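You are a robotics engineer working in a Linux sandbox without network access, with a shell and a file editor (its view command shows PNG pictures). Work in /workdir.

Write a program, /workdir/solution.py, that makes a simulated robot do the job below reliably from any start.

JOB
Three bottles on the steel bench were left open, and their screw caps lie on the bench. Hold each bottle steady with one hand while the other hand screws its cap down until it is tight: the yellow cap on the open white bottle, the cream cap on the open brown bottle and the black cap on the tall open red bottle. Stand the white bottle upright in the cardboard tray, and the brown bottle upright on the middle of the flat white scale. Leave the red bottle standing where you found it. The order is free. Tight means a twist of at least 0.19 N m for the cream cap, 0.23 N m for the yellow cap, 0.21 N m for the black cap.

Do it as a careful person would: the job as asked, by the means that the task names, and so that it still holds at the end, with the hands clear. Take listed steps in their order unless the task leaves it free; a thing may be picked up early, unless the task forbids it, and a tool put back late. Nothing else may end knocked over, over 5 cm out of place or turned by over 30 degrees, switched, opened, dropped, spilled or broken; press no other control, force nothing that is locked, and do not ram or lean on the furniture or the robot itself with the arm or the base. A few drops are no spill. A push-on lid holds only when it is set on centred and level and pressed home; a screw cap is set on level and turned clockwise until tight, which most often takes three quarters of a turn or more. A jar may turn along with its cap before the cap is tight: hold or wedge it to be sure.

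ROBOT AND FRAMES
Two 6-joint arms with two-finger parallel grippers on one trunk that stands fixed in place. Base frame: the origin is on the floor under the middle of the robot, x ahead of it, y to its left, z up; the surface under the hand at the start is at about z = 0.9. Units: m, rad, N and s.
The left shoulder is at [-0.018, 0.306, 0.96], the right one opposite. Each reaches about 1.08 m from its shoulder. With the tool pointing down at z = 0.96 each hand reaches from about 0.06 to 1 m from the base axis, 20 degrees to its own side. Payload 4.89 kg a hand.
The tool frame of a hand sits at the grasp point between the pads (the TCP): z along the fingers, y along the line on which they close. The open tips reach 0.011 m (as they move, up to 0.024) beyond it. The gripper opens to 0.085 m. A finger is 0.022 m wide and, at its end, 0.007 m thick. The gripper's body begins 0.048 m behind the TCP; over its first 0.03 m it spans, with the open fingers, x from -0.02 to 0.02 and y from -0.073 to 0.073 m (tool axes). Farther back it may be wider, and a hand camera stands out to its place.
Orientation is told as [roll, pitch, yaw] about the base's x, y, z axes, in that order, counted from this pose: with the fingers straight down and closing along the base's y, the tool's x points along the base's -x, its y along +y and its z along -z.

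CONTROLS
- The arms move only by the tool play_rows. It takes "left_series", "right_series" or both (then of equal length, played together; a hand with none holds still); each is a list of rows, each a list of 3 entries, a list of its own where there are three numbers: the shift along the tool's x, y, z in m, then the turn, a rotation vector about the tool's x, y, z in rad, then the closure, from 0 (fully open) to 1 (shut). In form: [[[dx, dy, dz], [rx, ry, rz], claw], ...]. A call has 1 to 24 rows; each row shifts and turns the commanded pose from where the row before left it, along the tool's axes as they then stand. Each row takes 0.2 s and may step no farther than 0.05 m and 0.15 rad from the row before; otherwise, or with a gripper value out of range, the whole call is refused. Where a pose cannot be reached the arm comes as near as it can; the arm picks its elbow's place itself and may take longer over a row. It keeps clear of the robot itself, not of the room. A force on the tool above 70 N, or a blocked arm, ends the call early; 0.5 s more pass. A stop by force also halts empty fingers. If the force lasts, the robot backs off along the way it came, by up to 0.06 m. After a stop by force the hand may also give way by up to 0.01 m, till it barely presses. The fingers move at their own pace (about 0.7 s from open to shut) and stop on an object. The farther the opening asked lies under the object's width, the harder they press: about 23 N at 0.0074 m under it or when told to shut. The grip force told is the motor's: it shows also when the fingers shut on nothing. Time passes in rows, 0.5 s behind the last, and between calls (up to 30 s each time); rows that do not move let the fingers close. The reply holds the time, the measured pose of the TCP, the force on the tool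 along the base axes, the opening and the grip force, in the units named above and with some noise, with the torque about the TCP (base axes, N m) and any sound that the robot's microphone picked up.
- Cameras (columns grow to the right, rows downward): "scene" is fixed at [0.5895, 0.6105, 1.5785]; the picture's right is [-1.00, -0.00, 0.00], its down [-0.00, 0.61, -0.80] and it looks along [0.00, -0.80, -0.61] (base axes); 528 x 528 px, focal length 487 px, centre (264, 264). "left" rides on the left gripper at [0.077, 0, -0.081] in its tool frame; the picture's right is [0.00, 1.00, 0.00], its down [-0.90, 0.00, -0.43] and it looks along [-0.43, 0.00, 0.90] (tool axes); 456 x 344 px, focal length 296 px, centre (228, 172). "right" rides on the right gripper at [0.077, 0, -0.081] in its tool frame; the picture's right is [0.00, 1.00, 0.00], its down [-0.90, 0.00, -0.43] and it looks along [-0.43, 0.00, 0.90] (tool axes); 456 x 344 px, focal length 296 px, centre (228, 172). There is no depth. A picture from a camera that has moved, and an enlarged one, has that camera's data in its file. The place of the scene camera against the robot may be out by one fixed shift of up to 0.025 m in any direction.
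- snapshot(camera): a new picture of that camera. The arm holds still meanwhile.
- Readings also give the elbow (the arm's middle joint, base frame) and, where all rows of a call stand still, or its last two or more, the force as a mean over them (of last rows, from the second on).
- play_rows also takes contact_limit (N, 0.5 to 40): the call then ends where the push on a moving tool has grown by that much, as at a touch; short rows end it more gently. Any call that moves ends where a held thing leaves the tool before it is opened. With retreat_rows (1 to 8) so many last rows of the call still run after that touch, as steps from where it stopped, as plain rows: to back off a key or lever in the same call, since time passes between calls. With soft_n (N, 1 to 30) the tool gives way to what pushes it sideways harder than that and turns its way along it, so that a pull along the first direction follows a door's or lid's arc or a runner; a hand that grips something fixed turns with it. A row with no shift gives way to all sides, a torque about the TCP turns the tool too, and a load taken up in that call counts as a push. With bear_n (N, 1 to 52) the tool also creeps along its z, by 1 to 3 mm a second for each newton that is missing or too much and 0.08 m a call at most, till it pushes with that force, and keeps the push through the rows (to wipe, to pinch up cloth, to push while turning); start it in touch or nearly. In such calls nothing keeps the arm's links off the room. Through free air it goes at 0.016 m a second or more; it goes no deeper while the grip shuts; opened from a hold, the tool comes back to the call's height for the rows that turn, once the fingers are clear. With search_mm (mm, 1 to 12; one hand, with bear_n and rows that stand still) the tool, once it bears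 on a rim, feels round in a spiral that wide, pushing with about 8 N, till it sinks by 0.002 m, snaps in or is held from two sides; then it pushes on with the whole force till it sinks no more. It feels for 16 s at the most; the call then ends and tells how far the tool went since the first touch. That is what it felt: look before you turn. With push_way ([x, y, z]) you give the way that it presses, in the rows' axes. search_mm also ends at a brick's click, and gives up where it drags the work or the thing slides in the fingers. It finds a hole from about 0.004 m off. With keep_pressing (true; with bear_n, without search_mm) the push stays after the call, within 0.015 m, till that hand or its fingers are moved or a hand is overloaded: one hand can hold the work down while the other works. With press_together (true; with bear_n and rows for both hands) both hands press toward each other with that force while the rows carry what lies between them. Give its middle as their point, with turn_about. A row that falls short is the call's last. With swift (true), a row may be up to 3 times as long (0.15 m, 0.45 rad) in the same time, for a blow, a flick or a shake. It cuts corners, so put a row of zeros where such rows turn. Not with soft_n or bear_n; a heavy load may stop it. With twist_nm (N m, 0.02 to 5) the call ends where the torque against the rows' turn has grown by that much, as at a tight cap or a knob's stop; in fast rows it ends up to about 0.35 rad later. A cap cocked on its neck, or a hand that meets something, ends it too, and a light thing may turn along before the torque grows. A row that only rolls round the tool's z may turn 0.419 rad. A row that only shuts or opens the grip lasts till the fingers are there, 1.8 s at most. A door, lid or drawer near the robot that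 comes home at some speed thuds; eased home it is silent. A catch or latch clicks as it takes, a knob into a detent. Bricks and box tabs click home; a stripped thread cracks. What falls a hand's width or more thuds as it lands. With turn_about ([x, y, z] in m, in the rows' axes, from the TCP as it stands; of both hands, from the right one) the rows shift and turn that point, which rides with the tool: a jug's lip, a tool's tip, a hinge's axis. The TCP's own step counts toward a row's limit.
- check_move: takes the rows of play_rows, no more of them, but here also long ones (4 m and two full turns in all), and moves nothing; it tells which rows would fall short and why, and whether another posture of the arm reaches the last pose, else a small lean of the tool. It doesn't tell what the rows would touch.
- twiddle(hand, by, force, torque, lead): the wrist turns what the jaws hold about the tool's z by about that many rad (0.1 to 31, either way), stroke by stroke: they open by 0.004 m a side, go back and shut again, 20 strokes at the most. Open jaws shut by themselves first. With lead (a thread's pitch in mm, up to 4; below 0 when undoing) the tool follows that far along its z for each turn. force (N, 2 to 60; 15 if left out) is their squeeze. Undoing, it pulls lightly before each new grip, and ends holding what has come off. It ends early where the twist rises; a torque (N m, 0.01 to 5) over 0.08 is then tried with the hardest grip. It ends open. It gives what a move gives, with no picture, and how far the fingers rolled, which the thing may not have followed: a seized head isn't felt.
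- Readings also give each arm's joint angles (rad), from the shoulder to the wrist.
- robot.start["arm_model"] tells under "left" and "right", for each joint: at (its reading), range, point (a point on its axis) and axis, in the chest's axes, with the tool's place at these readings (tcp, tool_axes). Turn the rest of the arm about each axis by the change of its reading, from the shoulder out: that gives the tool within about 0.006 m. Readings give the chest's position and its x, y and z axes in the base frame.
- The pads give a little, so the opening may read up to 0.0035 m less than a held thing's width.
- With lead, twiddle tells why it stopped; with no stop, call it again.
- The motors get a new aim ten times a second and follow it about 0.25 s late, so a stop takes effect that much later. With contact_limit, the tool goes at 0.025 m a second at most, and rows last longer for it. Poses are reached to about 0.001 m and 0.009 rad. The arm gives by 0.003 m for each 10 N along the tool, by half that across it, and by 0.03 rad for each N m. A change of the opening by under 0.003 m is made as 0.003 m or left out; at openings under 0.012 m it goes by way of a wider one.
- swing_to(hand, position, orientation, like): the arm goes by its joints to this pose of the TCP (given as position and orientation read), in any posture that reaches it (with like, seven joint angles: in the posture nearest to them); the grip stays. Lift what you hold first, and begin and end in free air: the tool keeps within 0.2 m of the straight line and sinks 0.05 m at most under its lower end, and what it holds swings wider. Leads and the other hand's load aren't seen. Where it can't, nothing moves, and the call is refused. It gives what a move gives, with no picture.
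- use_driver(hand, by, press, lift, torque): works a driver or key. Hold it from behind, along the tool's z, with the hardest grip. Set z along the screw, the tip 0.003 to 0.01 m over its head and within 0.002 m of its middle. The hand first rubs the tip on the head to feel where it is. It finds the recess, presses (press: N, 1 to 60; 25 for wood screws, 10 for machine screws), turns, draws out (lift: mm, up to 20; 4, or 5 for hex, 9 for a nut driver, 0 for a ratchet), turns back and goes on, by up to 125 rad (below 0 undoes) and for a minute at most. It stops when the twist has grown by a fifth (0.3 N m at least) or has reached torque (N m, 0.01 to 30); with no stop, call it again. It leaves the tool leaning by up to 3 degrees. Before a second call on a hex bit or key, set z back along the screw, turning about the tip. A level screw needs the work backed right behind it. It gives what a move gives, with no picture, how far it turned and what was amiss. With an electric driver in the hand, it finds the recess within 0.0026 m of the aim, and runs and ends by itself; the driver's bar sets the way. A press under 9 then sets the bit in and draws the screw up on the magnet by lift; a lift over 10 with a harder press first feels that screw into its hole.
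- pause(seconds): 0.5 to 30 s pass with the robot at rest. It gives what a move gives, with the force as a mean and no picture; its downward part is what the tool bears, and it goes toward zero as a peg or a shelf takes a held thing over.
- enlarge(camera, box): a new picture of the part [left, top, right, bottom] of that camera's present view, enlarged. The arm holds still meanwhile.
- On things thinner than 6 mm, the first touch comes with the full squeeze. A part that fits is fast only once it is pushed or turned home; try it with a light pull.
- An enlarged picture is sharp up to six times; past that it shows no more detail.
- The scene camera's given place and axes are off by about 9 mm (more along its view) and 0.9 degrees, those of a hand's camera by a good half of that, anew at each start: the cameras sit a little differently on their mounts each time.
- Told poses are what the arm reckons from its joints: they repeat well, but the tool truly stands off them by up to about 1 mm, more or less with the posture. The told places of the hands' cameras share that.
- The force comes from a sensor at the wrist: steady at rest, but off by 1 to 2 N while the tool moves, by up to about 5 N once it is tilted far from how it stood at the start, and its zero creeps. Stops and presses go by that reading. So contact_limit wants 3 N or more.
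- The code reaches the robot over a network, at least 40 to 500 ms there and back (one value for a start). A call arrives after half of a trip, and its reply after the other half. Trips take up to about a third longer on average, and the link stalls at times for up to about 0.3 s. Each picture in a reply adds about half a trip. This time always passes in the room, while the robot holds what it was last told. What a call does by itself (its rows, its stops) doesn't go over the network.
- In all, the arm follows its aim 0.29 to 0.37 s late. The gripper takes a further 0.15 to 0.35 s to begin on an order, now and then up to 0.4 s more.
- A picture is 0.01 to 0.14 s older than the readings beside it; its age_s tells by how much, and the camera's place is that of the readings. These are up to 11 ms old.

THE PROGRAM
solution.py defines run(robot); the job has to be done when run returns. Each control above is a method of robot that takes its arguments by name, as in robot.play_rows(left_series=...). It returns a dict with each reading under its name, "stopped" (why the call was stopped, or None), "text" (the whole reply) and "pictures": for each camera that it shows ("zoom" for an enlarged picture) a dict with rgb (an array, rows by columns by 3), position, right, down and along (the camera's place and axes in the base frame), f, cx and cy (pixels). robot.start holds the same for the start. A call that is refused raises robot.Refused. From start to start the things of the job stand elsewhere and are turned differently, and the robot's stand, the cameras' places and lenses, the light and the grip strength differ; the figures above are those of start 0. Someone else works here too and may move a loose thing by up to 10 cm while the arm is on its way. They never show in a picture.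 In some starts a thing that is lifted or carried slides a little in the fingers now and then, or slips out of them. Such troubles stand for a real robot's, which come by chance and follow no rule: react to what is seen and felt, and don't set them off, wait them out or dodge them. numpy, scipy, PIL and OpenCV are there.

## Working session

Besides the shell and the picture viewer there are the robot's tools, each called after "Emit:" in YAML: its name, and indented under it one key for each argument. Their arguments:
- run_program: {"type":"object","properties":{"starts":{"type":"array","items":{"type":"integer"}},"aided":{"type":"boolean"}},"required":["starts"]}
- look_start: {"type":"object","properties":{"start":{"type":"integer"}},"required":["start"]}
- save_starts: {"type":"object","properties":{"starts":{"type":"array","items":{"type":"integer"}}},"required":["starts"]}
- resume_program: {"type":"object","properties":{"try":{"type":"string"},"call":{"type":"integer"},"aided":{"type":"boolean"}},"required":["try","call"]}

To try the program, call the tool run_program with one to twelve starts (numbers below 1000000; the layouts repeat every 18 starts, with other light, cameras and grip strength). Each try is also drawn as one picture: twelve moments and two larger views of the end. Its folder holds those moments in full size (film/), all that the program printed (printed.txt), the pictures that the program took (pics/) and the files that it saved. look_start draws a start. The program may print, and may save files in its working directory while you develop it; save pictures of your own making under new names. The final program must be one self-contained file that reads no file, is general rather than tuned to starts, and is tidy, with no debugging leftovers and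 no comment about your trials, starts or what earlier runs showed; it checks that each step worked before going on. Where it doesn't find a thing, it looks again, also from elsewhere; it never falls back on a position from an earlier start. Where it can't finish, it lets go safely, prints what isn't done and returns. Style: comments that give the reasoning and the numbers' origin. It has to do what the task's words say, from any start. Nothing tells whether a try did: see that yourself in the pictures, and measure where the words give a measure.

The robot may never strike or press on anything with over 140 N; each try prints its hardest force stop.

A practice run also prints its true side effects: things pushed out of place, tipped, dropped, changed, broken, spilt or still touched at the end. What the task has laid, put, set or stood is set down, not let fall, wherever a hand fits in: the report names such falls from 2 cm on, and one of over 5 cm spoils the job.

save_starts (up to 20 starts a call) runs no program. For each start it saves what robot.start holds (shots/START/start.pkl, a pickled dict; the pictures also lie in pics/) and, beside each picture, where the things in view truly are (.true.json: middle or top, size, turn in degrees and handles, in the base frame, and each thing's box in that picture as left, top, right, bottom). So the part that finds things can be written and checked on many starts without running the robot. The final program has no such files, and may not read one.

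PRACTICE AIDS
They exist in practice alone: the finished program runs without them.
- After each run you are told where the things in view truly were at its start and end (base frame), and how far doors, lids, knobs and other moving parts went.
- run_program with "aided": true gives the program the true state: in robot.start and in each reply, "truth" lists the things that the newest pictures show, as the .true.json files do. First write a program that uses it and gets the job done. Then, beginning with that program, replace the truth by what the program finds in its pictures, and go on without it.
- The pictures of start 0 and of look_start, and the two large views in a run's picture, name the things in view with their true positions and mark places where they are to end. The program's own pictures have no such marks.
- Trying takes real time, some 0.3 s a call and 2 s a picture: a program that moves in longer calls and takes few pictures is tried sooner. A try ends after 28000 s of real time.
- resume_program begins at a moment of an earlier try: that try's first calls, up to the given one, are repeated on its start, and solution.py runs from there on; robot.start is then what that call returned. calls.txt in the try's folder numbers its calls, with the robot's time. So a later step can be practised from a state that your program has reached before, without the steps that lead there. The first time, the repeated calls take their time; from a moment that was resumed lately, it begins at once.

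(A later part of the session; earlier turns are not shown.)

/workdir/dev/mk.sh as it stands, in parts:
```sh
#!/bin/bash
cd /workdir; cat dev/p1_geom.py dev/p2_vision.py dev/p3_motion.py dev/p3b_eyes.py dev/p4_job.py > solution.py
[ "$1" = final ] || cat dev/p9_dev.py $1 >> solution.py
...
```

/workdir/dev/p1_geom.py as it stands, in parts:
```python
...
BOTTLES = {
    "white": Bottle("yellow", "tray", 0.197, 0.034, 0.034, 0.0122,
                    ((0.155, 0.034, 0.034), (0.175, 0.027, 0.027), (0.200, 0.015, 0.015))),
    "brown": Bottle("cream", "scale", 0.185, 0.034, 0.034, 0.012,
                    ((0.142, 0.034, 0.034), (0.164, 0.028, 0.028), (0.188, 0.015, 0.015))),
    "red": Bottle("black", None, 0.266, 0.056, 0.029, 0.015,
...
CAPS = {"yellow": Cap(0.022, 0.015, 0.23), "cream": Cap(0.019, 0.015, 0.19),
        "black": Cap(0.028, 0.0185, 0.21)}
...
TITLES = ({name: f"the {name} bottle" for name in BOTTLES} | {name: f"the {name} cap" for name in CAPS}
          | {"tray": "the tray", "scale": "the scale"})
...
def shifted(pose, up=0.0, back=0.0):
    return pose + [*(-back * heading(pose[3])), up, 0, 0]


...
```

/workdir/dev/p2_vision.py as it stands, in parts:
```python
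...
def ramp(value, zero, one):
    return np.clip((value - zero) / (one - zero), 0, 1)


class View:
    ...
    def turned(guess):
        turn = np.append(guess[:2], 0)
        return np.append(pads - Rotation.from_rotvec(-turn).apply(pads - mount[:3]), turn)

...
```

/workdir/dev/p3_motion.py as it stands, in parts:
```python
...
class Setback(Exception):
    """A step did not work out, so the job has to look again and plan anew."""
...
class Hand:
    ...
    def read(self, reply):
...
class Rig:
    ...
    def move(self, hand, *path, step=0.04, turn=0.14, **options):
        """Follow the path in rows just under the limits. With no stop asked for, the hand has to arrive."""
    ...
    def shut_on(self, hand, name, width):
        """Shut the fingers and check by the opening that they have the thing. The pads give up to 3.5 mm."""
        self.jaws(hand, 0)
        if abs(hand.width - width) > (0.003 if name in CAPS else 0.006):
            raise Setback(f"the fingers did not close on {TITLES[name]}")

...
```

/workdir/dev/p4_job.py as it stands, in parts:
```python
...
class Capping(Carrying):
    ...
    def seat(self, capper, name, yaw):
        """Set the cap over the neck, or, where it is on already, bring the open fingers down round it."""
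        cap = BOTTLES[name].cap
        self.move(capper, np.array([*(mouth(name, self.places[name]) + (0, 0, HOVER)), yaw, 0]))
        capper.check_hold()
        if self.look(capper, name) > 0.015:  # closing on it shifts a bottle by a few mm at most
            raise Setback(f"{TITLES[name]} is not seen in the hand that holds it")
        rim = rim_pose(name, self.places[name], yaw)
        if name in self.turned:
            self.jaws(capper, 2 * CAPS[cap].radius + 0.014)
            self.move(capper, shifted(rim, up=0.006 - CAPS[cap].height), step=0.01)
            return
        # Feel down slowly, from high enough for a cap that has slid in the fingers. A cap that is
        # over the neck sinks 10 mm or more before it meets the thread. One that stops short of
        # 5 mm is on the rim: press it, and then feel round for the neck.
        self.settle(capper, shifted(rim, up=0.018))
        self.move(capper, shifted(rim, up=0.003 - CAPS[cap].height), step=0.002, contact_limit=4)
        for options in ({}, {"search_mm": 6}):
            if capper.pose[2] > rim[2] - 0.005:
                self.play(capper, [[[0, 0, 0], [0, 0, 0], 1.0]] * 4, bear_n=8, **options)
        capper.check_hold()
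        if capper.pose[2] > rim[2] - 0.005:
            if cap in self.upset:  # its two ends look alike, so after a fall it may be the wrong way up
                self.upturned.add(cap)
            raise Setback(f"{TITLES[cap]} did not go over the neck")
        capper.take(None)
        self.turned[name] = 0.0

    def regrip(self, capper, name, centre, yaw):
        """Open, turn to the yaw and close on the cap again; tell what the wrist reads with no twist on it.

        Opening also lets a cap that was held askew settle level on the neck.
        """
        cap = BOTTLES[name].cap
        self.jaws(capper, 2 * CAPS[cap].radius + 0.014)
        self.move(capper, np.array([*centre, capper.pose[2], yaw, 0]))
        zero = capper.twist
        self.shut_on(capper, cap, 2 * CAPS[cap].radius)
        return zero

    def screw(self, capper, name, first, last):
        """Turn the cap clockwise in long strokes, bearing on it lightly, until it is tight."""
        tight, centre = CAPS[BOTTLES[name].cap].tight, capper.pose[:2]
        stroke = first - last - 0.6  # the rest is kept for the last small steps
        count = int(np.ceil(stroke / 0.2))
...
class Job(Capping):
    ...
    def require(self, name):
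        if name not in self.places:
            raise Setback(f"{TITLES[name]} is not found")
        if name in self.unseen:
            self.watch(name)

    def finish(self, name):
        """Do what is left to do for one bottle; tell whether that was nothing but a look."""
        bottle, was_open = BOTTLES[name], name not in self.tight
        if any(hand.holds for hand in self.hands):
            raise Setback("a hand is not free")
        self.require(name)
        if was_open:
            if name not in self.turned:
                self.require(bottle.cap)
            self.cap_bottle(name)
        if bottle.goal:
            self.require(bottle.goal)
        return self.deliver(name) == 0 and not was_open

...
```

```bash
cd /workdir && cat dev/p2_vision.py
```

```text
# ---------------------------------------------------------------------------------------------
# Finding things in one picture
# ---------------------------------------------------------------------------------------------

# Each thing as convex parts, measured on pictures of it. A part is a list of level rings in mm:
# (height, radius), or (height, half length, half width, power), where power 2 is an ellipse and
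# a high power a rectangle. The tray counts as a block, since only its outer edges are used.
SHAPES = {
    "white": [[(0, 28), (4, 31.7), (12, 34.4), (100, 34.2), (115, 27)],
              [(115, 26), (129, 33.2), (153, 32.5), (165, 25), (175, 14)], [(175, 13), (197, 12.7)]],
    "brown": [[(0, 28), (12, 34), (130, 33.5), (135, 32), (148, 28), (158, 21), (167, 13)], [(167, 12), (185, 12)]],
    "red": [[(0, 55, 24, 3), (25, 56, 29, 3.2), (179, 56, 29, 3), (194, 51.5, 28, 3), (220, 41, 24.5, 2.6), (238, 18)],
            [(238, 15), (266, 14.7)]],
    "yellow": [[(0, 15), (22, 15)]],
    "cream": [[(0, 15), (19, 15)]],
    "black": [[(0, 18.3), (28, 18.3)]],
    "tray": [[(0, 82.5, 120, 200), (55, 82.5, 120, 200)]],
    "scale": [[(13, 110, 85, 12), (18, 109, 85, 12)]],
}
# Each thing's colour, and discs (height, radius in mm) inside it that look mostly that colour
# from any side. For the bottles they lie above the labels.
PATCHES = {
    "white": ("pale", (110, 27), (145, 31), (170, 16)),
    "brown": ("brown", (115, 32), (145, 29), (175, 12)),
    "red": ("red", (150, 32), (190, 30), (225, 22)),
    "yellow": ("yellow", (18, 15)),
    "cream": ("pale", (16, 15)),
    "black": ("black", (20, 18)),
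    "tray": ("card", (30, 100)),
    "scale": ("pale", (18, 90)),
}
NOT_ROUND = ("red", "tray", "scale")
# The edges of a finger's pad that its own camera sees: ends (x, y, z) in mm in the tool frame,
# with y counted outward from the open jaw's face, measured on pictures of the open hand.
PAD_EDGES = np.array([[(11, 1.25, 7), (11, 1.25, -27.6)], [(11, 6.45, 7), (11, 6.45, -27.6)],
                      [(11, 1.25, 7), (11, 6.45, 7)], [(7.6, 1.25, -27.6), (7.6, 6.45, -27.6)]])

# match runs up to 1 for an outline that has a clean edge all round, and seen is the share of the
# outline that is in view. points and normals are that part: base frame, and angles in the picture.
Sighting = namedtuple("Sighting", "place match seen points normals")
UNSEEN = Sighting(np.zeros(5), 0.0, 0.0, None, None)


def best_of(sightings):
    return max(sightings, key=lambda sighting: sighting.match, default=UNSEEN)


def ring(height, a, b=None, power=2):
    circle = heading((np.arange(48) + 0.5) * np.pi / 24).T
    flat = np.sign(circle) * np.abs(circle) ** (2 / power) * (a, b or a)
    return np.column_stack([flat, np.full(48, height)]) / 1000


def convex_parts(name, capped=False):
    parts = [np.vstack([ring(*sizes) for sizes in part]) for part in SHAPES[name]]
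    if capped:  # the top of a cap that is on stands 4 mm over the bottle's mouth
        cap = BOTTLES[name].cap
        parts.append(convex_parts(cap)[0] + [0, 0, BOTTLES[name].height + 0.004 - CAPS[cap].height])
    if name == "scale":
        parts[0] -= [PAN_SHIFT, 0, 0]
    return parts


def ramp(value, zero, one):
    return np.clip((value - zero) / (one - zero), 0, 1)


class View:
    """A hand camera's picture, with its edges, its colours and what of the robot hides it.

    A mount is how the camera sits off its told place: a shift and a rotation vector, in its axes.
    """

    def __init__(self, picture, mount, balls):
        self.told = np.array(picture["position"]), np.array([picture[key] for key in ("right", "down", "along")])
        self.focal = picture["f"]
        self.centre = np.array([picture["cx"], picture["cy"]]) - 0.5  # OpenCV counts from a pixel's middle
        self.size = np.array(picture["rgb"].shape[1::-1])
        self.aim(mount)
        # The balls of the camera's own housing would hide everything.
        self.balls = balls[np.linalg.norm(balls[:, :3] - self.eye, axis=1) > balls[:, 3] + 0.025]
        rgb = cv2.GaussianBlur(picture["rgb"].astype(np.float32), (0, 0), 0.8)
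        self.edges = self.edge_map(rgb)
        self.colours = self.colour_maps(rgb)

    def aim(self, mount):
        position, axes = self.told
        self.eye = position + mount[:3] @ axes
        self.axes = Rotation.from_rotvec(mount[3:]).as_matrix() @ axes

    @staticmethod
    def edge_map(rgb):
        """For each pixel, the cosine and sine of twice the edge's direction, times its weight.

        The doubled angle makes dark on light and light on dark alike. The weight is taken against
        the strongest edge nearby and against the grain, so that the light doesn't matter and a
        black cap on the dark bench counts nearly as much as a white one.
        """
        root = np.sqrt(rgb + 8)  # evens out the grain between dark and light
        grey = root.mean(2, keepdims=True)
        layers = np.dstack([grey, 1.5 * cv2.GaussianBlur(root - grey, (0, 0), 0.7)])
        gx, gy = (cv2.Sobel(layers, cv2.CV_32F, dx, 1 - dx) for dx in (1, 0))
        xx, yy, xy = (gx * gx).sum(2), (gy * gy).sum(2), (gx * gy).sum(2)
        strongest = cv2.dilate(xx + yy, np.ones((5, 5))) + 3 * np.median(xx + yy)
        return np.dstack([xx - yy, 2 * xy]) / strongest[..., None]

    @staticmethod
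    def colour_maps(rgb):
        """How much each pixel is of each colour, from 0 to 1.

        Logarithms of the channels' ratios don't change with the brightness. The ramps bracket the
        things' colours widely enough for a colour cast; they only propose, and the outline decides.
        """
        r, g, b = np.log(rgb + 8).transpose(2, 0, 1)
        red, yellow, light = r - g, g - b, (r + g + b) / 3
        around = np.log(cv2.medianBlur(np.exp(light).clip(0, 255).astype(np.uint8), 151).astype(np.float32))
        return {"yellow": ramp(yellow, 0.12, 0.3) * ramp(red / np.maximum(yellow, 0.1), 0.35, 0.22),
                "card": ramp(yellow, 0.12, 0.28) * ramp(np.abs(red / np.maximum(yellow, 0.1) - 0.55), 0.4, 0.27),
                "red": ramp(red - 2 * yellow, 0.12, 0.35) * ramp(red, 0.1, 0.25) * ramp(light, 3.3, 3.8),
                "brown": ramp(red - 0.7 * yellow, 0.03, 0.2) * ramp(light, 4.2, 3.8),
                "pale": ramp(np.maximum(red, yellow), 0.3, 0.2) * ramp(light, 4.5, 4.95),
                "black": ramp(light - around, 0.3, -0.2) * ramp(np.maximum(red, yellow / 2), 0.25, 0.12)}

    def project(self, points):
        local = (points - self.eye) @ self.axes.T
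        return self.centre + self.focal * local[..., :2] / np.maximum(local[..., 2:], 0.01)

    def read(self, image, points):
        return cv2.remap(image, self.project(points).astype(np.float32), None, cv2.INTER_LINEAR)

    def shows(self, points, solids):
        """Which points are in the picture, with neither the robot nor a prism in front of them."""
        pixels = self.project(points)
        rays, centres = points - self.eye, self.balls[:, :3] - self.eye
        along = np.clip(rays @ centres.T / (rays ** 2).sum(1, keepdims=True), 0, 1)
        clear = np.linalg.norm(along[..., None] * rays[:, None] - centres, axis=2) > self.balls[:, 3]
        steps = points - np.linspace(0.02, 0.7, 14)[:, None, None] * rays
        low, high = steps.min((0, 1), initial=9), steps.max((0, 1), initial=-9)
        solids = [solid for solid in solids if np.linalg.norm(np.clip(solid[:2], low[:2], high[:2]) - solid[:2])
                  < np.hypot(*solid[3:5]) and BENCH + solid[6] > low[2]]
        return (((pixels > 2) & (pixels < self.size - 3)).all(1) & clear.all(1)
                & (distance(steps, solids) > -0.002).all(0))

    def outline(self, parts, place):
        """About 100 points along a thing's outline and top rim, and the outline's normals there."""
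        parts = [placed(part, place) for part in parts]
        top = parts[-1][-48:]
        if (self.eye - top[0]) @ (on_axis(place, 1) - on_axis(place, 0)) > 0.05:
            parts.append(top)
        hulls = [ConvexHull(self.project(part)) for part in parts]
        spacing = max(hull.area for hull in hulls) / 100  # a flat hull's "area" is its perimeter
        points, normals = [], []
        for part, hull in zip(parts, hulls):
            corners = np.append(hull.vertices, hull.vertices[0])
            sides = np.diff(hull.points[corners], axis=0)
            run = np.append(0, np.cumsum(np.linalg.norm(sides, axis=1)))
            marks = np.arange(spacing / 2, run[-1], spacing)
            spots = np.column_stack([np.interp(marks, run, part[corners, k]) for k in range(3)])
            pixels = self.project(spots)
            outer = np.ones(len(marks), bool)
            for other in hulls:
                if other is not hull and part is not top:
                    outer &= (pixels @ other.equations[:, :2].T + other.equations[:, 2]).max(1) > 0.3
            points.append(spots[outer])
            normals.append(np.arctan2(-sides[:, 0], sides[:, 1])[np.searchsorted(run, marks) - 1][outer])
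        return np.vstack(points), np.concatenate(normals)

    def match(self, edges, points, normals, shifts):
        """For each shift of the points, the sum of the edges under them that run along the outline."""
        x, y, depth = (np.float32(self.axes @ (points - self.eye).T)[:, None]
                       + np.float32(self.axes @ shifts.T)[:, :, None])
        scale, centre = np.float32(self.focal) / np.maximum(depth, 0.01), np.float32(self.centre)
        under = cv2.remap(edges, centre[0] + x * scale, centre[1] + y * scale, cv2.INTER_LINEAR)
        return under.reshape(len(shifts), -1) @ np.float32(heading(2 * normals).T.ravel())

    def candidates(self, name, tilt, centre, reach, solids):
        """Spots within reach of the centre where the thing's colour shows in its size, the best first."""
        colour, *discs = PATCHES[name]
        if tilt and name in BOTTLES:
            discs = [(34, 30)]  # the axis of a lying bottle is one radius up
        cell = 0.003 if name in CAPS else 0.006
        ticks = np.arange(-reach - 0.1, reach + 0.1, cell)
        grid = np.stack(np.meshgrid(centre[0] + ticks, centre[1] + ticks, [BENCH]), -1)[:, :, 0]
        score = 0
        for height, radius in np.array(discs) / 1000:
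            # In a plan of the picture at the disc's height, the disc is round and of its true size.
            plan = self.read(self.colours[colour], grid + [0, 0, height])
            span = int(1.6 * radius / cell) + 1
            out = np.hypot(*np.mgrid[-span:span + 1, -span:span + 1]) * cell / radius
            inner, outer = out < 0.9, (out > 1.25) & (out < 1.6)
            score += cv2.filter2D(plan, -1, inner / inner.sum() - 0.5 * outer / outer.sum()) / len(discs)
        wanted = (score > 0.15) & (np.linalg.norm(grid[..., :2] - centre[:2], axis=2) <= reach)
        if name in CAPS and wanted.any():
            # Shadows and glare on the steel share the caps' colours, but lack their round rim.
            rim = self.project(grid[wanted][:, None] + ring(*SHAPES[name][0][-1])[::3])
            runs = np.roll(rim, 1, 1) - np.roll(rim, -1, 1)
            normals = 2 * np.arctan2(-runs[..., 0], runs[..., 1])
            edges = np.vstack([cv2.remap(self.edges, rows.astype(np.float32), None, cv2.INTER_LINEAR)
                               for rows in np.array_split(rim, 1 + len(rim) // 30000)])  # remap's limit
            score[wanted] = (edges[..., 0] * np.cos(normals) + edges[..., 1] * np.sin(normals)).mean(1)
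        score[~wanted] = 0
        peaks = (score == ndimage.maximum_filter(score, 9)) & (score > 0.1)
        spots = grid[peaks][np.argsort(-score[peaks])]
        return spots[self.shows(spots + [0, 0, discs[0][0] / 1000], solids), :2]

    def fit(self, name, parts, place, solids, reach, yaws):
        """Slide and turn the thing on the bench, from coarse to fine, until its outline matches best."""
        pixel = np.linalg.norm(placed(parts[-1], place).mean(0) - self.eye) / self.focal
        middle, best = parts[-1][-1, 2] / 2, UNSEEN
        for half, step, turns in ((max(reach, 6 * pixel), max(reach / 60, 1.5 * pixel), yaws - place[2]),
                                  (4 * pixel, 0.7 * pixel, np.radians(np.arange(-4, 5))),
                                  (0.6 * pixel, 0.15 * pixel, np.radians((-0.5, 0, 0.5)))):
            ticks = np.arange(-round(half / step), round(half / step) + 1) * step
            shifts = np.stack(np.meshgrid(ticks, ticks, [0.0]), -1).reshape(-1, 3)
            sightings = []
            for turn in turns if name in NOT_ROUND or place[4] else [0.0]:
                turned = through(on_axis(place, middle), middle, place[2] + turn, place[4])
                points, normals = self.outline(parts, turned)
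                seen = self.shows(points, solids)
                if seen.mean() < 0.3:
                    continue
                # A part of an outline matches by chance more easily, so the root marks it down.
                points, normals = points[seen], normals[seen]
                match = self.match(self.edges, points, normals, shifts) / (len(seen) * np.sqrt(seen.mean()))
                shift = shifts[match.argmax()]
                sightings.append(Sighting(turned + [*shift, 0, 0], match.max(), seen.mean(), points + shift, normals))
            best = best_of(sightings)
            if best is UNSEEN:
                return UNSEEN
            place = best.place
        return best if self.filled(name, place, solids) > 0.2 else UNSEEN

    def filled(self, name, place, solids):
        """How much of the thing's colour there is where it would stand."""
        colour, *discs = PATCHES[name]
        points = placed(np.vstack([ring(height, share * radius)[::4] for height, radius in discs
                                   for share in (0.3, 0.7)]), place)
        seen = self.shows(points, solids)
        return self.read(self.colours[colour], points[None])[0] @ seen / (seen.sum() + 1)

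    def held_tilt(self, parts, pivot, height, yaw):
        """How far a bottle that was taken at this height has turned between the pads, which are at the pivot."""
        play = np.array([(*(side * heading(yaw + QUARTER) + fore * heading(yaw)), 0)
                         for side in (-0.001, 0, 0.001) for fore in (-0.002, 0, 0.002)])
        tilts = np.radians(np.arange(-40, 41, 2))
        scores = np.zeros(len(tilts))
        for (index, tilt), slid in itertools.product(enumerate(tilts), (0, 0.01, 0.02, 0.03, 0.04)):
            points, normals = self.outline(parts, through(pivot, height + slid, yaw, tilt))
            seen = self.shows(points, [])
            if seen.any():
                match = self.match(self.edges, points[seen], normals[seen], play).max() / (seen.sum() + 10)
                scores[index] = max(scores[index], match)
        # Up to 6 degrees are harmless, and turning a bottle that hangs straight would tip it
        # over, so a larger tilt has to match clearly better.
        straight = scores[np.abs(tilts) < np.radians(7)].max()
        return tilts[scores.argmax()] if scores.max() > straight + 0.05 else 0.0

    def pad_offset(self, pose, axes, width, earlier):
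        """The camera's shift on its mount, from where the open pads show in this and an earlier view.

        The pads stay put in both pictures while the bench behind them changes, so the sum of the
        two brings them out. The search goes 14 mm to each side and twice that along the view,
        about three times the error that the robot's description gives.
        """
        lines = np.array([[(x, side * (width / 2 + y), z) for x, y, z in line]
                          for line in PAD_EDGES / 1000 for side in (-1, 1)]) @ axes.T + pose[:3]
        points = np.linspace(lines[:, 0], lines[:, 1], 10)[1:-1].reshape(-1, 3)
        runs = np.diff(self.project(lines), axis=1)[:, 0]
        normals = np.tile(np.arctan2(-runs[:, 0], runs[:, 1]), 8)
        offset, edges = np.zeros(3), self.edges + earlier.edges
        for count, step in ((24, 0.0006), (5, 0.00015)):
            ticks = np.arange(-count, count + 1) * step
            offsets = offset + np.stack(np.meshgrid(ticks, ticks, 2 * ticks), -1)
            match = np.array([self.match(edges, points, normals, -sheet.reshape(-1, 3) @ self.axes)
                              for sheet in offsets])
            offset = offsets.reshape(-1, 3)[match.argmax()]
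        return offset


def turned_mount(looks, mount):
    """The camera's turn on its mount, and the thing's x and y, from two looks at it from opposite sides.

    A turn of the camera throws the two sightings apart in opposite ways, so it can be solved for.
    It is taken about the pads, since their place in the picture is already right.
    """
    pads = np.array([0, 0.029, 0.092])  # the middle of PAD_EDGES in the camera's axes
    marks = [view.project(sighting.points) for view, sighting in looks]

    def turned(guess):
        turn = np.append(guess[:2], 0)
        return np.append(pads - Rotation.from_rotvec(-turn).apply(pads - mount[:3]), turn)

    def misfit(guess):
        errors = []
        for (view, sighting), pixels in zip(looks, marks):
            view.aim(turned(guess))
            off = view.project(sighting.points + [*(guess[2:] - sighting.place[:2]), 0]) - pixels
            errors.append((off * heading(sighting.normals).T).sum(1))
        return np.concatenate(errors)

    solved = optimize.least_squares(misfit, [0, 0, *looks[0][1].place[:2]], x_scale=0.01).x
    return turned(solved), solved[2:]
```

```bash
cd /workdir && cat dev/p1_geom.py; cat dev/data.py dev/margins.py dev/t185.py dev/regress.py
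```

```text
"""Screw the caps onto three bottles with two hands, and stand two of the bottles in their places.

For each bottle one hand fetches the cap and the other takes hold of the body. The first hand
feels the cap onto the neck and turns it until its wrist reads more than the twist asked for.
The bottle is then carried low to its place, set down by touch and looked at. Everything is
found in the hand cameras' pictures, by fitting the known outline of each thing to the edges.
A step that doesn't work out raises a Setback; the hands then let go safely, the bench is
looked over again and the job goes on from what is seen.

Two kinds of arrays run through the program, both in the base frame, in m and rad:
  pose   (x, y, z, yaw, lean) of a hand's TCP. At lean 0 the fingers point down; a positive lean
         swings them up toward the heading that the yaw gives. They always close on a level line.
  place  (x, y, yaw, foot, tilt) of a thing: the middle of its foot, that point's height over the
         bench, and how far its top is tipped toward the yaw's heading (0 for one that stands).
"""
import contextlib
import functools
import itertools
from collections import namedtuple

import cv2
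import numpy as np
from scipy import ndimage, optimize
from scipy.spatial import ConvexHull
from scipy.spatial.distance import cdist
from scipy.spatial.transform import Rotation

# ---------------------------------------------------------------------------------------------
# The things and the robot
# ---------------------------------------------------------------------------------------------

BENCH = 0.9  # height of the bench top, as the job gives it
QUARTER = np.pi / 2

# Sizes as measured on the things. radius and thin are half the body's two widths (only the red
# bottle is flat) and neck is the neck's radius. outline wraps the bottle in upright prisms
# (top, half length, half width) that the arms keep clear of. tight is the job's twist in N m.
Bottle = namedtuple("Bottle", "cap goal height radius thin neck outline")
Cap = namedtuple("Cap", "height radius tight")
BOTTLES = {
    "white": Bottle("yellow", "tray", 0.197, 0.034, 0.034, 0.0122,
                    ((0.155, 0.034, 0.034), (0.175, 0.027, 0.027), (0.200, 0.015, 0.015))),
    "brown": Bottle("cream", "scale", 0.185, 0.034, 0.034, 0.012,
                    ((0.142, 0.034, 0.034), (0.164, 0.028, 0.028), (0.188, 0.015, 0.015))),
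    "red": Bottle("black", None, 0.266, 0.056, 0.029, 0.015,
                  ((0.195, 0.056, 0.029), (0.225, 0.049, 0.027), (0.238, 0.032, 0.022),
                   (0.269, 0.019, 0.019))),
}
CAPS = {"yellow": Cap(0.022, 0.015, 0.23), "cream": Cap(0.019, 0.015, 0.19),
        "black": Cap(0.028, 0.0185, 0.21)}
LOOSE = BOTTLES | CAPS
TITLES = ({name: f"the {name} bottle" for name in BOTTLES} | {name: f"the {name} cap" for name in CAPS}
          | {"tray": "the tray", "scale": "the scale"})
TRAY_HALF, TRAY_RIM, TRAY_FLOOR = (0.0825, 0.12), 0.055, 0.004
# The scale's place is the middle of its weighing plate, which lies PAN_SHIFT behind the middle
# of its case because the display takes up the front.
SCALE_HALF, SCALE_TOP, PAN_SHIFT = (0.11, 0.085), 0.018, 0.018

# From the robot's description: the full opening, the hand camera's place in the tool frame, and
# the tool's axes at orientation zero.
OPEN = 0.085
CAMERA = np.array([0.077, 0.0, -0.081])
FINGERS_DOWN = np.diag([-1.0, 1.0, -1.0])


def wrap(angle):
    return (angle + np.pi) % (2 * np.pi) - np.pi


def heading(yaw):
    return np.array([np.cos(yaw), np.sin(yaw)])


def apart(a, b):
    """Distance along the bench between two places, poses or points."""
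    return float(np.linalg.norm(a[:2] - b[:2]))


def frames(poses):
    """The tool's x, y and z axes, as columns, for one pose or many."""
    poses = np.asarray(poses, float)
    (cy, sy), (cl, sl) = heading(poses[..., 3]), heading(poses[..., 4])
    x = np.stack([-cy * cl, -sy * cl, -sl], -1)
    y = np.stack([-sy, cy, 0 * cy], -1)
    z = np.stack([cy * sl, sy * sl, -cl], -1)
    return np.stack([x, y, z], -1)


def shifted(pose, up=0.0, back=0.0):
    return pose + [*(-back * heading(pose[3])), up, 0, 0]


def withdrawn(pose, by):
    """The pose drawn back along the fingers."""
    return pose - [*(by * frames(pose)[:, 2]), 0, 0]


def placed(points, place):
    """Points of a thing, given from its foot with z along its axis, in the base frame."""
    x, y, yaw, foot, tilt = place
    (cy, sy), (ct, st) = heading(yaw), heading(tilt)
    return points @ np.array([[ct * cy, ct * sy, -st], [-sy, cy, 0], [st * cy, st * sy, ct]]) + (x, y, BENCH + foot)


def on_axis(place, height):
    return placed(np.array([0, 0, height]), place)


def through(point, height, yaw, tilt):
    """The place of a thing whose axis, at this height over its foot, passes through the point."""
    x, y, foot = point - on_axis((0, 0, yaw, 0, tilt), height)
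    return np.array([x, y, yaw, foot, tilt])


def hand_balls(width):
    """Balls (x, y, z, radius in the tool frame) that fill out a hand at this opening.

    The fingers and the body's front follow the robot's description; the knuckles, the camera
    with its bracket, the plug opposite and the wrist are measured on pictures of the hand.
    """
    # The fingers swing on links, so their tips reach farther as they close.
    half, tip = width / 2, np.interp(width, (0.0, 0.03, 0.045, 0.068, OPEN), (0.024, 0.0235, 0.022, 0.017, 0.011))
    balls = [(0, 0, -0.09, 0.03), (0.081, 0, -0.099, 0.021), (0.052, 0, -0.114, 0.012)]
    balls += [(0, 0, -back, 0.041) for back in np.arange(0.125, 0.28, 0.03)]
    for side in (-1, 1):
        balls += [(0, side * (half + 0.015), tip - 0.056, 0.018),
                  (0, side * (0.036 + 0.45 * half), -0.058, 0.019),
                  (0, side * (0.048 + 0.12 * half), -0.078, 0.02),
                  (0, side * 0.018, -0.068, 0.021),
                  (-0.041, side * 0.008, -0.096, 0.016), (-0.041, side * 0.008, -0.112, 0.016)]
    balls += [(0, side * (half + 0.004), tip - back, 0.011) for side in (-1, 1) for back in (0.011, 0.024, 0.037)]
    return np.array(balls)


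def load_balls(name, place, pose):
    """Balls in the tool frame that fill out a thing which a hand at this pose takes from this place."""
    thing = LOOSE[name]
    if name in CAPS:
        balls = [(0, 0, thing.height / 2, thing.radius)]
    else:
        # A stack of balls up the body, and a wreath of small ones for the rim of the foot.
        thin, columns = thing.thin, {thing.thin - thing.radius, thing.radius - thing.thin}
        balls = [(x, 0, z, thin) for x in columns for z in np.arange(thin, thing.height - thin, 0.03)]
        balls += [(*((thin - 0.008) * heading(way) + (x, 0)), 0.008, 0.008)
                  for x in columns for way in np.arange(8) * np.pi / 4]
    balls = np.array(balls)
    return np.column_stack([(placed(balls[:, :3], place) - pose[:3]) @ frames(pose), balls[:, 3]])


class Linkage:
    """Where an arm's links lie for a pose of its hand, since the robot doesn't mind the room.

    The shoulder pans, the next three joints bend in one upright plane with the elbow up, and two
    more point and roll the tool, so there is a closed form. The lengths come from arm_model.
    """

    # In what balls() returns, the arm's balls come first, then the hand's with the six of the
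    # finger ends last, then the load's.
    FOREARM, ARM = slice(8, 17), 22
    BULKY = ARM + len(hand_balls(OPEN)) - 6

    def __init__(self, model, chest):
        point, axis = np.array(model["point"]), np.array(model["axis"])
        tool_z = np.array(model["tool_axes"][2])
        across = axis[1]

        def between(a, b, way):
            return np.linalg.norm(np.cross(point[a] - point[b], way))

        self.base = point[0] + chest
        self.upper, self.fore = between(3, 1, across), between(4, 3, across)
        self.offset = (point[5] - point[0]) @ across
        self.wrist = between(6, 5, tool_z)
        self.tool = (np.array(model["tcp"]) - point[5]) @ tool_z

    def pan(self, wrist_xy):
        """The heading of the arm's plane, and how far out in that plane the wrist stands."""
        way = np.asarray(wrist_xy) - self.base[:2]
        out = np.sqrt(np.maximum((way ** 2).sum(-1) - self.offset ** 2, 1e-6))
        return np.arctan2(way[..., 1], way[..., 0]) - np.arctan2(self.offset, out), out

    def balls(self, poses, shape):
        """Centres and radii of balls that fill out arm and hand, and each pose's slack in m."""
        poses = np.atleast_2d(poses)
        axes = frames(poses)
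        z = axes[:, :, 2]
        centre = poses[:, :3] - self.tool * z
        pan, out = self.pan(centre[:, :2])
        ahead = np.stack([np.cos(pan), np.sin(pan), 0 * pan], -1)
        across = np.stack([-np.sin(pan), np.cos(pan), 0 * pan], -1)
        link = np.cross(z, across)
        bend = np.linalg.norm(link, axis=1)
        link /= np.maximum(bend, 1e-6)[:, None]
        knee = centre - self.wrist * link
        side = self.offset * across
        wrist = knee - side
        r, h = ((wrist - self.base) * ahead).sum(1), wrist[:, 2] - self.base[2]
        span = np.hypot(r, h)
        rise = np.arctan2(h, r) + np.arccos(np.clip(
            (self.upper ** 2 + span ** 2 - self.fore ** 2) / (2 * self.upper * span), -1, 1))
        elbow = self.base + self.upper * (np.cos(rise)[:, None] * ahead + np.outer(np.sin(rise), (0, 0, 1)))
        # The slack is the nearest of the arm's limits: stretched, folded, the tool along the
        # bending axes, and the last joint 0.09 rad short of its stop. Angles count 0.3 m a rad.
        slack = np.minimum.reduce([self.upper + self.fore - span, span - 0.2, out - 0.2,
                                   (bend - 0.3) * 0.3, (2.96 - np.abs(poses[:, 3] - pan)) * 0.3])
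        # Radii of the upper arm, the forearm and the wrist's housings, measured on pictures.
        parts = [(self.base + side + (elbow - self.base) * t, 0.062) for t in np.linspace(0.2, 1, 6)]
        parts += [(elbow + side / 2, 0.062), (elbow, 0.062)]
        parts += [(elbow + (wrist - elbow) * t, 0.045) for t in np.linspace(0.125, 1, 8)]
        parts += [(wrist - 0.025 * np.sign(self.offset) * across, 0.045),
                  (wrist + side / 3, 0.043), (wrist + side * 2 / 3, 0.043)]
        parts += [(knee + link * t, 0.045) for t in (-0.025, 0.015, 0.055)]
        centres = np.concatenate([np.stack([p for p, _ in parts], 1),
                                  poses[:, None, :3] + np.einsum("nij,mj->nmi", axes, shape[:, :3])], 1)
        return centres, np.concatenate([[radius for _, radius in parts], shape[:, 3]]), slack


def prisms(name, place):
    """A thing as upright prisms on the bench: (x, y, yaw, half length, half width, corner radius, top)."""
    x, y, yaw, foot, tilt = place
    if tilt:
        thing = LOOSE[name]
        top = max(foot, on_axis(place, 0.8 * thing.height)[2] - BENCH) + thing.radius
        return [(*on_axis(place, thing.height / 2)[:2], yaw, thing.height / 2, thing.radius, 0.0, top)]
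    if name in BOTTLES:
        return [(x, y, yaw, a, b, b if a == b else 0.02, foot + top) for top, a, b in BOTTLES[name].outline]
    if name in CAPS:
        radius = CAPS[name].radius
        return [(x, y, yaw, radius, radius, radius, foot + CAPS[name].height)]
    if name == "scale":  # its button stands 3 mm proud and must not be pressed
        return [(*(place[:2] - PAN_SHIFT * heading(yaw)), yaw, *SCALE_HALF, 0.02, SCALE_TOP + 0.003)]
    a, b = TRAY_HALF
    walls = [(*(place[:2] + side * a * heading(yaw)), yaw, 0.003, b) for side in (-1, 1)]
    walls += [(*(place[:2] + side * b * heading(yaw + QUARTER)), yaw, a, 0.003) for side in (-1, 1)]
    return [(*wall, 0.0, TRAY_RIM) for wall in walls]


def distance(points, solids):
    """How far each point is from the nearest prism; below zero inside one."""
    least = np.full(points.shape[:-1], 1.0)
    for x, y, yaw, a, b, corner, top in solids:
        dx, dy = points[..., 0] - x, points[..., 1] - y
        u = np.abs(dx * np.cos(yaw) + dy * np.sin(yaw)) - a + corner
        v = np.abs(dy * np.cos(yaw) - dx * np.sin(yaw)) - b + corner
        flat = np.hypot(np.maximum(u, 0), np.maximum(v, 0)) + np.minimum(np.maximum(u, v), 0) - corner
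        high = points[..., 2] - BENCH - top
        least = np.minimum(least, np.hypot(np.maximum(flat, 0), np.maximum(high, 0))
                           + np.minimum(np.maximum(flat, high), 0))
    return least


def outside(name, place, xy):
    """How far points lie outside the tray's or the scale's rectangle; below zero within it."""
    half, shift = (TRAY_HALF, 0.0) if name == "tray" else (SCALE_HALF, PAN_SHIFT)
    local = (xy - place[:2]) @ heading(place[2] + np.array([0, QUARTER])) + (shift, 0)
    return (np.abs(local) - half).max(-1)
import glob,pickle,os,cv2,numpy as np
def runs(pat='runs/0*'):
    return [d for d in sorted(glob.glob('/workdir/'+pat)) if os.path.exists(d+'/views.pkl')]
def views(d):
    L=pickle.load(open(d+'/views.pkl','rb'))
    for v in L:
        v['file']=f"{d}/v{v['n']:03d}.png"; v['run']=os.path.basename(d)
    return L
def pic(v):
    return dict(v['pic'],rgb=np.ascontiguousarray(cv2.imread(v['file'])[:,:,::-1]))
def project(p,X):
    d=np.asarray(X,float)-p['position']
    return np.stack([p['cx']+p['f']*(d@p['right'])/(d@p['along']),p['cy']+p['f']*(d@p['down'])/(d@p['along'])],-1)
def scatter(series,xr,yr,size=(620,480),title=''):
    im=np.full((size[1],size[0],3),255,np.uint8)
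    tx=lambda x:int((x-xr[0])/(xr[1]-xr[0])*size[0]); ty=lambda y:int((yr[1]-y)/(yr[1]-yr[0])*size[1])
    for k,(r,t) in enumerate(((xr,tx),(yr,ty))):
        st=10**np.floor(np.log10((r[1]-r[0])/2.5)); st*=(2 if (r[1]-r[0])/st>14 else 1)
        for a in np.arange(np.ceil(r[0]/st)*st,r[1],st):
            if k==0: cv2.line(im,(t(a),0),(t(a),size[1]),(225,225,225)); cv2.putText(im,f'{a:.3g}' if abs(a)>1e-9 else '0',(t(a),size[1]-3),0,0.35,(0,0,0))
            else: cv2.line(im,(0,t(a)),(size[0],t(a)),(225,225,225)); cv2.putText(im,f'{a:.3g}' if abs(a)>1e-9 else '0',(0,t(a)),0,0.35,(0,0,0))
    for x,y,c in series:
        for a,b in zip(x,y): cv2.circle(im,(tx(a),ty(b)),2,c,-1)
    cv2.putText(im,title,(60,14),0,0.5,(0,0,0))
    return im
import sys; sys.path.insert(0,'/workdir/dev')
exec(open('/workdir/dev/off.py').read())
from multiprocessing import Pool
def one(d):
    out=[]
    for v,name,found,match in looks(d):
        J,hand,V=job_at(v)
        if name not in J.places: continue
        rgb=pic(v)['rgb'].astype(float); med=np.median(np.log(rgb+8).mean(2))
        out.append((name,v['tag'],float(V.filled(name,np.append(found,0)[:5],J.solids([name]))),match/SURE[name],med,d[-12:],v['n']))
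    return out
ds=[d for r in ('021','024','025','026','027') for d in runs('runs/'+r)]
R_=[x for o in Pool(4).map(one,ds) for x in o]
print('median light pct',np.percentile([r[4] for r in R_],[0,1,10,50,90,100]).round(2))
for n in SURE:
    rs=[r for r in R_ if r[0]==n]
    print(n,len(rs),'filled',np.percentile([r[2] for r in rs],[0,1,5,50]).round(2),[(round(r[2],2),r[1],r[5],r[6]) for r in sorted(rs,key=lambda r:r[2])[:2]],'match/SURE',np.percentile([r[3] for r in rs],[0,1,5,50]).round(2))
import sys,json,cv2,numpy as np
sys.path.insert(0,'/workdir')
import solution as S
def load(d,n):
    j=json.load(open(f'/workdir/runs/{d}/pics/{n}.json')); j['rgb']=cv2.imread(f'/workdir/runs/{d}/pics/{n}.png')[:,:,::-1].copy()
    return S.View(j,np.zeros(6),np.zeros((0,4))),j
if __name__=='__main__':
  for n in ('037_right','042_right'):
    v,j=load('028_start185',n)
    place=np.array([0.643,0.059,0,0,0.])
    rgb=j['rgb'].astype(float); light=np.log(rgb+8).mean(2)
    print(n,'filled',v.filled('white',place,[]),'light on bottle',light[120:150,205:255].mean().round(2),'median',np.median(light).round(2))
    s=v.fit('white',S.convex_parts('white'),place,[],0.012,np.zeros(1)); print(s.place,s.match)
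import sys,time; sys.path.insert(0,'/workdir/dev')
exec(open('/workdir/dev/off.py').read())
rng=np.random.default_rng(0)
bad=0;n=0;t0=time.time()
for d in runs('runs/'+sys.argv[1]):
    for v,name,found,match in looks(d):
        J,hand,V=job_at(v)
        if name not in J.places: continue
        try:
            s=J.notice(V,[name]); p=J.places[name]; e=apart(p,found)*1e3
            n+=1
            if e>2.5: bad+=1; print(v['run'],v['n'],v['tag'],name,'diff',round(e,1),'shift',round(s*1e3,1),'old match',match)
        except Setback as s:
            print(v['run'],v['n'],v['tag'],name,'SETBACK',s,'old match',match)
print(n,bad,time.time()-t0)
```

```bash
cd /workdir && ls runs | tail -20; cat runs/028_start187/printed.txt; sed -n 100,135p runs/028_start187/calls.txt; cat dev/off.py; cat dev/p9_dev.py
```

```text
027_start36014
027_start3609
027_start540017
027_start5410
027_start7211
027_start900002
027_start90015
027_start9012
028_start180
028_start181
028_start182
028_start183
028_start184
028_start185
028_start186
028_start187
028_start188
028_start189
028_start190
028_start191
Looking again, since the cream cap has left the fingers.
Looking again, since the cream cap cannot be made out.
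Looking again, since the cream cap cannot be made out.
Looking again, since the cream cap cannot be made out.
Looking again, since the cream cap cannot be made out.
Looking again, since the cream cap cannot be made out.
Not done: the brown bottle is not capped tight, since the cream cap cannot be made out.
100 212.3 s play_rows
101 213.4 s check_move
102 216.6 s play_rows
103 216.8 s snapshot
104 218.8 s check_move
105 222.9 s play_rows
106 223.2 s snapshot
107 225.8 s play_rows
108 228.1 s play_rows
109 233.3 s play_rows
110 233.6 s snapshot
111 236.2 s play_rows
112 238.9 s play_rows
113 240.6 s play_rows
114 241.8 s play_rows
115 243.3 s play_rows
116 245.2 s play_rows
117 246.9 s play_rows
118 248.6 s play_rows
119 249.9 s check_move
120 255.4 s play_rows
121 257.3 s play_rows
122 258.6 s check_move
123 262.9 s play_rows
124 264.0 s play_rows
125 265.0 s check_move
126 267.6 s play_rows
127 267.9 s snapshot
128 269.1 s check_move
129 271.9 s play_rows
130 272.2 s snapshot
131 286.5 s check_move
132 288.6 s play_rows
133 288.9 s snapshot
134 290.0 s check_move
135 292.1 s play_rows
"""offline stand-in for Eyes on the views that a try saved"""
import sys; sys.path.insert(0,'/workdir/dev')
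from data import *
exec(''.join(open(f'/workdir/dev/{f}.py').read() for f in('p1_geom','p2_vision','p3_motion','p3b_eyes','p4_job')))
class R:
    class Refused(Exception): pass
    start=pickle.load(open('/workdir/shots/0/start.pkl','rb'))
def job_at(v):
    J=Job(R); J.places={k:np.append(p,0)[:5] for k,p in v['places'].items()}; J.upset=set(v.get('upset',())); J.turned=dict(v['turned'])
    for h in J.hands:
        s=v['hands'][h.name]; h.pose,h.axes,h.width,h.holds,h.load=s['pose'],s['axes'],s['width'],s['holds'],s['load']
        if h.name==v['cam']: h.mount=v['mount'].copy(); hand=h
    return J,hand,J.view(hand,pic(v))
def looks(d):
    """(view record, target, place found, match) for each look in a try's log"""
    L=views(d)
    for line in open(d+'/log.txt'):
        w=line.split()
        if len(w)>3 and w[1]=='look':
            yield L[int(w[2][1:])-1],w[3],np.array(eval(line[line.index('['):line.index(']')+1])),float(w[w.index('match')+1])
def draw(im,V,points,col):
    for u in V.project(points): cv2.circle(im,tuple(np.round(u).astype(int)),0,col,-1)


# ======== dev tail ========
import pickle, time, traceback, functools
LOG = []; TRUTH = {}; RAW = {}; T = [0.0]
def log(*a):
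    with open("log.txt", "a") as f:
        print(f"{T[0]:6.1f}", " ".join(str(np.round(x, 3).tolist() if isinstance(x, (np.ndarray, float, np.floating)) else x) for x in a), file=f)
NAMES={'fabric whitener bottle':'white','pine disinfectant bottle':'brown','red floor cleaner bottle':'red','display tray':'tray','kitchen scale pan':'scale','black cap':'black','cream cap':'cream','yellow cap':'yellow'}
def take_truth(self, reply):
    for th in reply.get("truth", []):
        if th["name"] in NAMES:
            n = NAMES[th["name"]]; p = th.get("centre", th.get("top"))
            foot = th["foot_top_z"][0] - BENCH if "foot_top_z" in th else 0.0
            new = np.array([p[0], p[1], np.radians(th["yaw"]) + (np.pi / 2 if n == "scale" else 0), foot, 0])
            if n in TRUTH and n in self.on_bench() and np.linalg.norm(new[:2] - TRUTH[n][:2]) > 0.008 and np.linalg.norm(new[:2] - self.places.get(n, new)[:2]) > 0.02 and n not in [h.holds for h in self.hands]:
                log("TRUTH MOVED", n, TRUTH[n], new, th.get("tilt"))
            TRUTH[n] = new; RAW[n] = th
_call = Rig.call; N = [0]
def call(self, control, **options):
    reply = _call(self, control, **options); N[0] += 1
    T[0] = reply.get("time_s", T[0]); take_truth(self, reply)
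    odd = [k for k in reply if not k.startswith(("left", "right", "chest", "text", "truth", "pict", "stopped", "time", "taken", "the left", "the right", "every row")) and "times;" not in k]
    opts = {k: v for k, v in options.items() if not k.endswith("series")}
    if control == "check_move":
        if "fall short" in reply["text"]: log("CHECK", reply["text"][:160])
    elif odd or (control == "play_rows" and (opts or reply.get("stopped"))):
        h = self.hands["right_series" in options]
        log("ODD" if odd or not opts or "left the tool" in str(reply.get("stopped")) else "  play", N[0], h.name, opts, str(reply.get("stopped"))[14:90], h.pose * (1e3, 1e3, 1e3, 1, 1), "w", h.width, "F", reply[h.name + "_ft_force"], "M", h.twist, {k: reply[k] for k in odd} or "")
    return reply
Rig.call = call
_view = Eyes.view
def view(self, hand, picture=None):
    if picture: take_truth(self, self.robot.start)
    pic = picture or self.call("snapshot", camera=hand.name)["pictures"][hand.name]
    n = len(LOG) + 1
    cv2.imwrite(f"v{n:03d}.png", np.ascontiguousarray(pic["rgb"][:, :, ::-1]))
    LOG.append(dict(n=n, tag=traceback.extract_stack()[-3].name, cam=hand.name, pic={k: v for k, v in pic.items() if k != "rgb"}, truth=dict(TRUTH), raw=dict(RAW), mount=hand.mount.copy(),
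                    places={k: v.copy() for k, v in self.places.items()}, turned=dict(self.turned), upset=set(self.upset), hands={h.name: dict(pose=h.pose, axes=h.axes, width=h.width, holds=h.holds, load=h.load) for h in self.hands}))
    pickle.dump(LOG, open("views.pkl", "wb"))
    return _view(self, hand, pic)
Eyes.view = view
def err(self, n):
    return np.round((self.places[n][:2] - TRUTH[n][:2]) * 1e3, 1).tolist() if n in TRUTH and n in self.places else ""
_notice = Eyes.notice
def notice(self, view, targets):
    before = dict(self.places); t = time.process_time()
    try:
        return _notice(self, view, targets)
    finally:
        for n, p in self.places.items():
            if p is not before[n] or n in targets:
                s = self.refit(view, n)
                log("  look" if n in targets else "NOTICED", f"v{len(LOG)}", n, p, "shift", round(float(np.linalg.norm(p[:2] - before[n][:2])) * 1e3, 1), "match", s.match, "seen", s.seen, "err", err(self, n), "cpu", round(time.process_time() - t, 1))
Eyes.notice = notice
def traced(cls, name, after=None):
    fn = getattr(cls, name)
    @functools.wraps(fn)
    def w(self, *a, **k):
        log(name, f"#{N[0]}", *[x.name if isinstance(x, Hand) else x for x in a if isinstance(x, (Hand, str, float, np.floating))])
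        try:
            r = fn(self, *a, **k)
        except Setback as s:
            log("SETBACK in", name, str(s)); raise
        if after: log("  ->", name, *after(self, r, *a))
        return r
    setattr(cls, name, w)
traced(Eyes, "survey", lambda s, r, *a: [f"v{len(LOG)}", {k: (np.round(v, 3).tolist(), err(s, k)) for k, v in s.places.items()}, "UNSEEN" if s.unseen else "", s.unseen or ""])
traced(Eyes, "calibrate", lambda s, r, h, n: [h.mount * 1e3])
traced(Job, "screw", lambda s, r, h, n, *a: [s.turned[n], h.twist, h.pose[2] - mouth(n, s.places[n])[2]])
traced(Job, "approach", lambda s, r, *a: [r[0].name, np.array(r[1]), np.array(r[2])])
_lg = Job.let_go
def let_go(self, hand):
    if hand.load.size and hasattr(self, "_h"): log("  -> haul slid", (hand.pose[2] - self._h) * 1e3)
    _lg(self, hand)
Job.let_go = let_go
_sd = Job.set_down
def set_down(self, hand, grip, place):
    self._h = grip_pose(grip, place, 0.0)[2]; _sd(self, hand, grip, place)
Job.set_down = set_down
_ht = View.held_tilt
def held_tilt(self, *a):
    r = _ht(self, *a); log("ODD TILT" if r else "  tilt", f"v{len(LOG)}", np.degrees(r)); return r
View.held_tilt = held_tilt
traced(Job, "plan_turn", lambda s, r, *a: [r[0].name, np.array(r[1]), r[2], r[3], r[4]])
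for _n in ("pick_cap", "put_cap", "hold", "seat", "unscrew", "bring_in_reach", "carry", "haul", "recover", "finish"): traced(Job, _n)
traced(Eyes, "watch")
traced(Job, "cap_bottle")
_ph = Job.bring_in_reach
def bir(self, name):
    log("BRING room", self.plan_hold(name, self.places[name])[0] * 1e3); return _ph(self, name)
Job.bring_in_reach = bir
def run(robot):
    t = time.process_time()
    job = Job(robot)
    try:
        job.work()
    finally:
        log("END cpu", time.process_time() - t, "calls", N[0], "views", len(LOG))
```

```bash
cd /workdir && sed -i "s#runs('runs/'+r)#runs('runs/'+r+'*')#; s#Pool(4)#Pool(2)#" dev/margins.py && time timeout 560 python3 dev/margins.py
```

```text
median light pct [3.67 3.9  4.06 4.28 4.51 5.2 ]
white 489 filled [0.35 0.48 0.67 0.83] [(0.35, 'seat', '025_start159', 11), (0.47, 'seat', '27_start2705', 10)] match/SURE [0.75 1.   1.1  1.35]
brown 450 filled [0.23 0.27 0.34 0.58] [(0.23, 'carry', '024_start124', 36), (0.24, 'carry', '026_start168', 33)] match/SURE [0.   0.91 0.99 1.33]
red 345 filled [0.48 0.52 0.69 0.81] [(0.48, 'seat', '024_start148', 29), (0.51, 'seat', '024_start146', 29)] match/SURE [0.8  0.99 1.1  1.32]
tray 186 filled [0.5  0.55 0.56 0.68] [(0.5, 'watch', '7_start90015', 14), (0.53, 'watch', '7_start36014', 14)] match/SURE [1.06 1.11 1.17 1.33]
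scale 187 filled [0.43 0.55 0.6  0.86] [(0.43, 'watch', '7_start36014', 24), (0.49, 'watch', '021_start112', 24)] match/SURE [0.8  0.88 1.   1.3 ]
yellow 76 filled [0.66 0.85 0.96 0.96] [(0.66, 'stand_up', '026_start168', 38), (0.91, 'pick_cap', '026_start168', 22)] match/SURE [1.41 1.42 1.45 1.56]
cream 84 filled [0.75 0.77 0.84 0.96] [(0.75, 'pick_cap', '024_start149', 17), (0.78, 'pick_cap', '024_start149', 16)] match/SURE [1.12 1.16 1.25 1.47]
black 102 filled [0.34 0.36 0.47 0.96] [(0.34, 'pick_cap', '021_start113', 24), (0.36, 'pick_cap', '021_start123', 23)] match/SURE [0.84 0.91 1.11 1.37]
real	1m14.313s
user	2m13.795s
sys	0m3.514s
```

```bash
cd /workdir && python3 - <<'EOF'
import re
p='dev/p4_job.py'; s=open(p).read()
def rep(a,b):
    global s
    assert s.count(a)==1,(a,s.count(a))
    s=s.replace(a,b)
rep('''            self.move(capper, shifted(rim, up=0.006 - CAPS[cap].height), step=0.01)
            return
''','''            if self.move(capper, shifted(rim, up=0.006 - CAPS[cap].height), step=0.005, contact_limit=8):
                raise Setback(f"the fingers met something beside {TITLES[cap]}")
            return
''')
rep('''        zero = capper.twist
        self.shut_on(capper, cap, 2 * CAPS[cap].radius)
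        return zero
''','''        zero = capper.twist
        try:
            self.shut_on(capper, cap, 2 * CAPS[cap].radius)
        except Setback:
            del self.turned[name]  # a bare neck is 6 mm or more narrower than its cap
            raise
        return zero
''')
rep('''    def finish(self, name):
''','''    def require_cap(self, name):
        """A cap that has left the fingers and is nowhere on the bench may be on its neck; the fingers will tell."""
        try:
            self.require(BOTTLES[name].cap)
        except Setback:
            if BOTTLES[name].cap not in self.unsettled:
                raise
            self.turned[name] = 0.0

    def finish(self, name):
''')
rep('''                self.require(bottle.cap)
''','''                self.require_cap(name)
''')
open(p,'w').write(s)
p='dev/p2_vision.py'; s=open(p).read()
rep('''        return {"yellow": ramp(yellow, 0.12, 0.3)''','''        pale = light - min(np.median(light), 4.0)  # glare makes a camera darken its whole picture
        return {"yellow": ramp(yellow, 0.12, 0.3)''')
rep('''ramp(light, 4.5, 4.95)''','''ramp(pale, 0.5, 0.95)''')
open(p,'w').write(s)
EOF
dev/mk.sh && awk 'length>120' dev/p1_geom.py dev/p2_vision.py dev/p3_motion.py dev/p3b_eyes.py dev/p4_job.py; python3 dev/t185.py; time python3 dev/regress.py '026*'
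```

```text
037_right filled 0.7697390203606592 light on bottle 5.05 median 3.99
[0.64138889 0.05890705 0.         0.         0.        ] 0.6431059937377076
042_right filled 0.4681855815730683 light on bottle 4.52 median 3.75
[0.64250748 0.05924626 0.         0.         0.        ] 0.538374403832664
026_start168 33 carry brown SETBACK the brown bottle is not where it was old match 0.0
382 0 285.4947190284729
real	4m46.133s
user	6m44.650s
sys	0m6.076s
```

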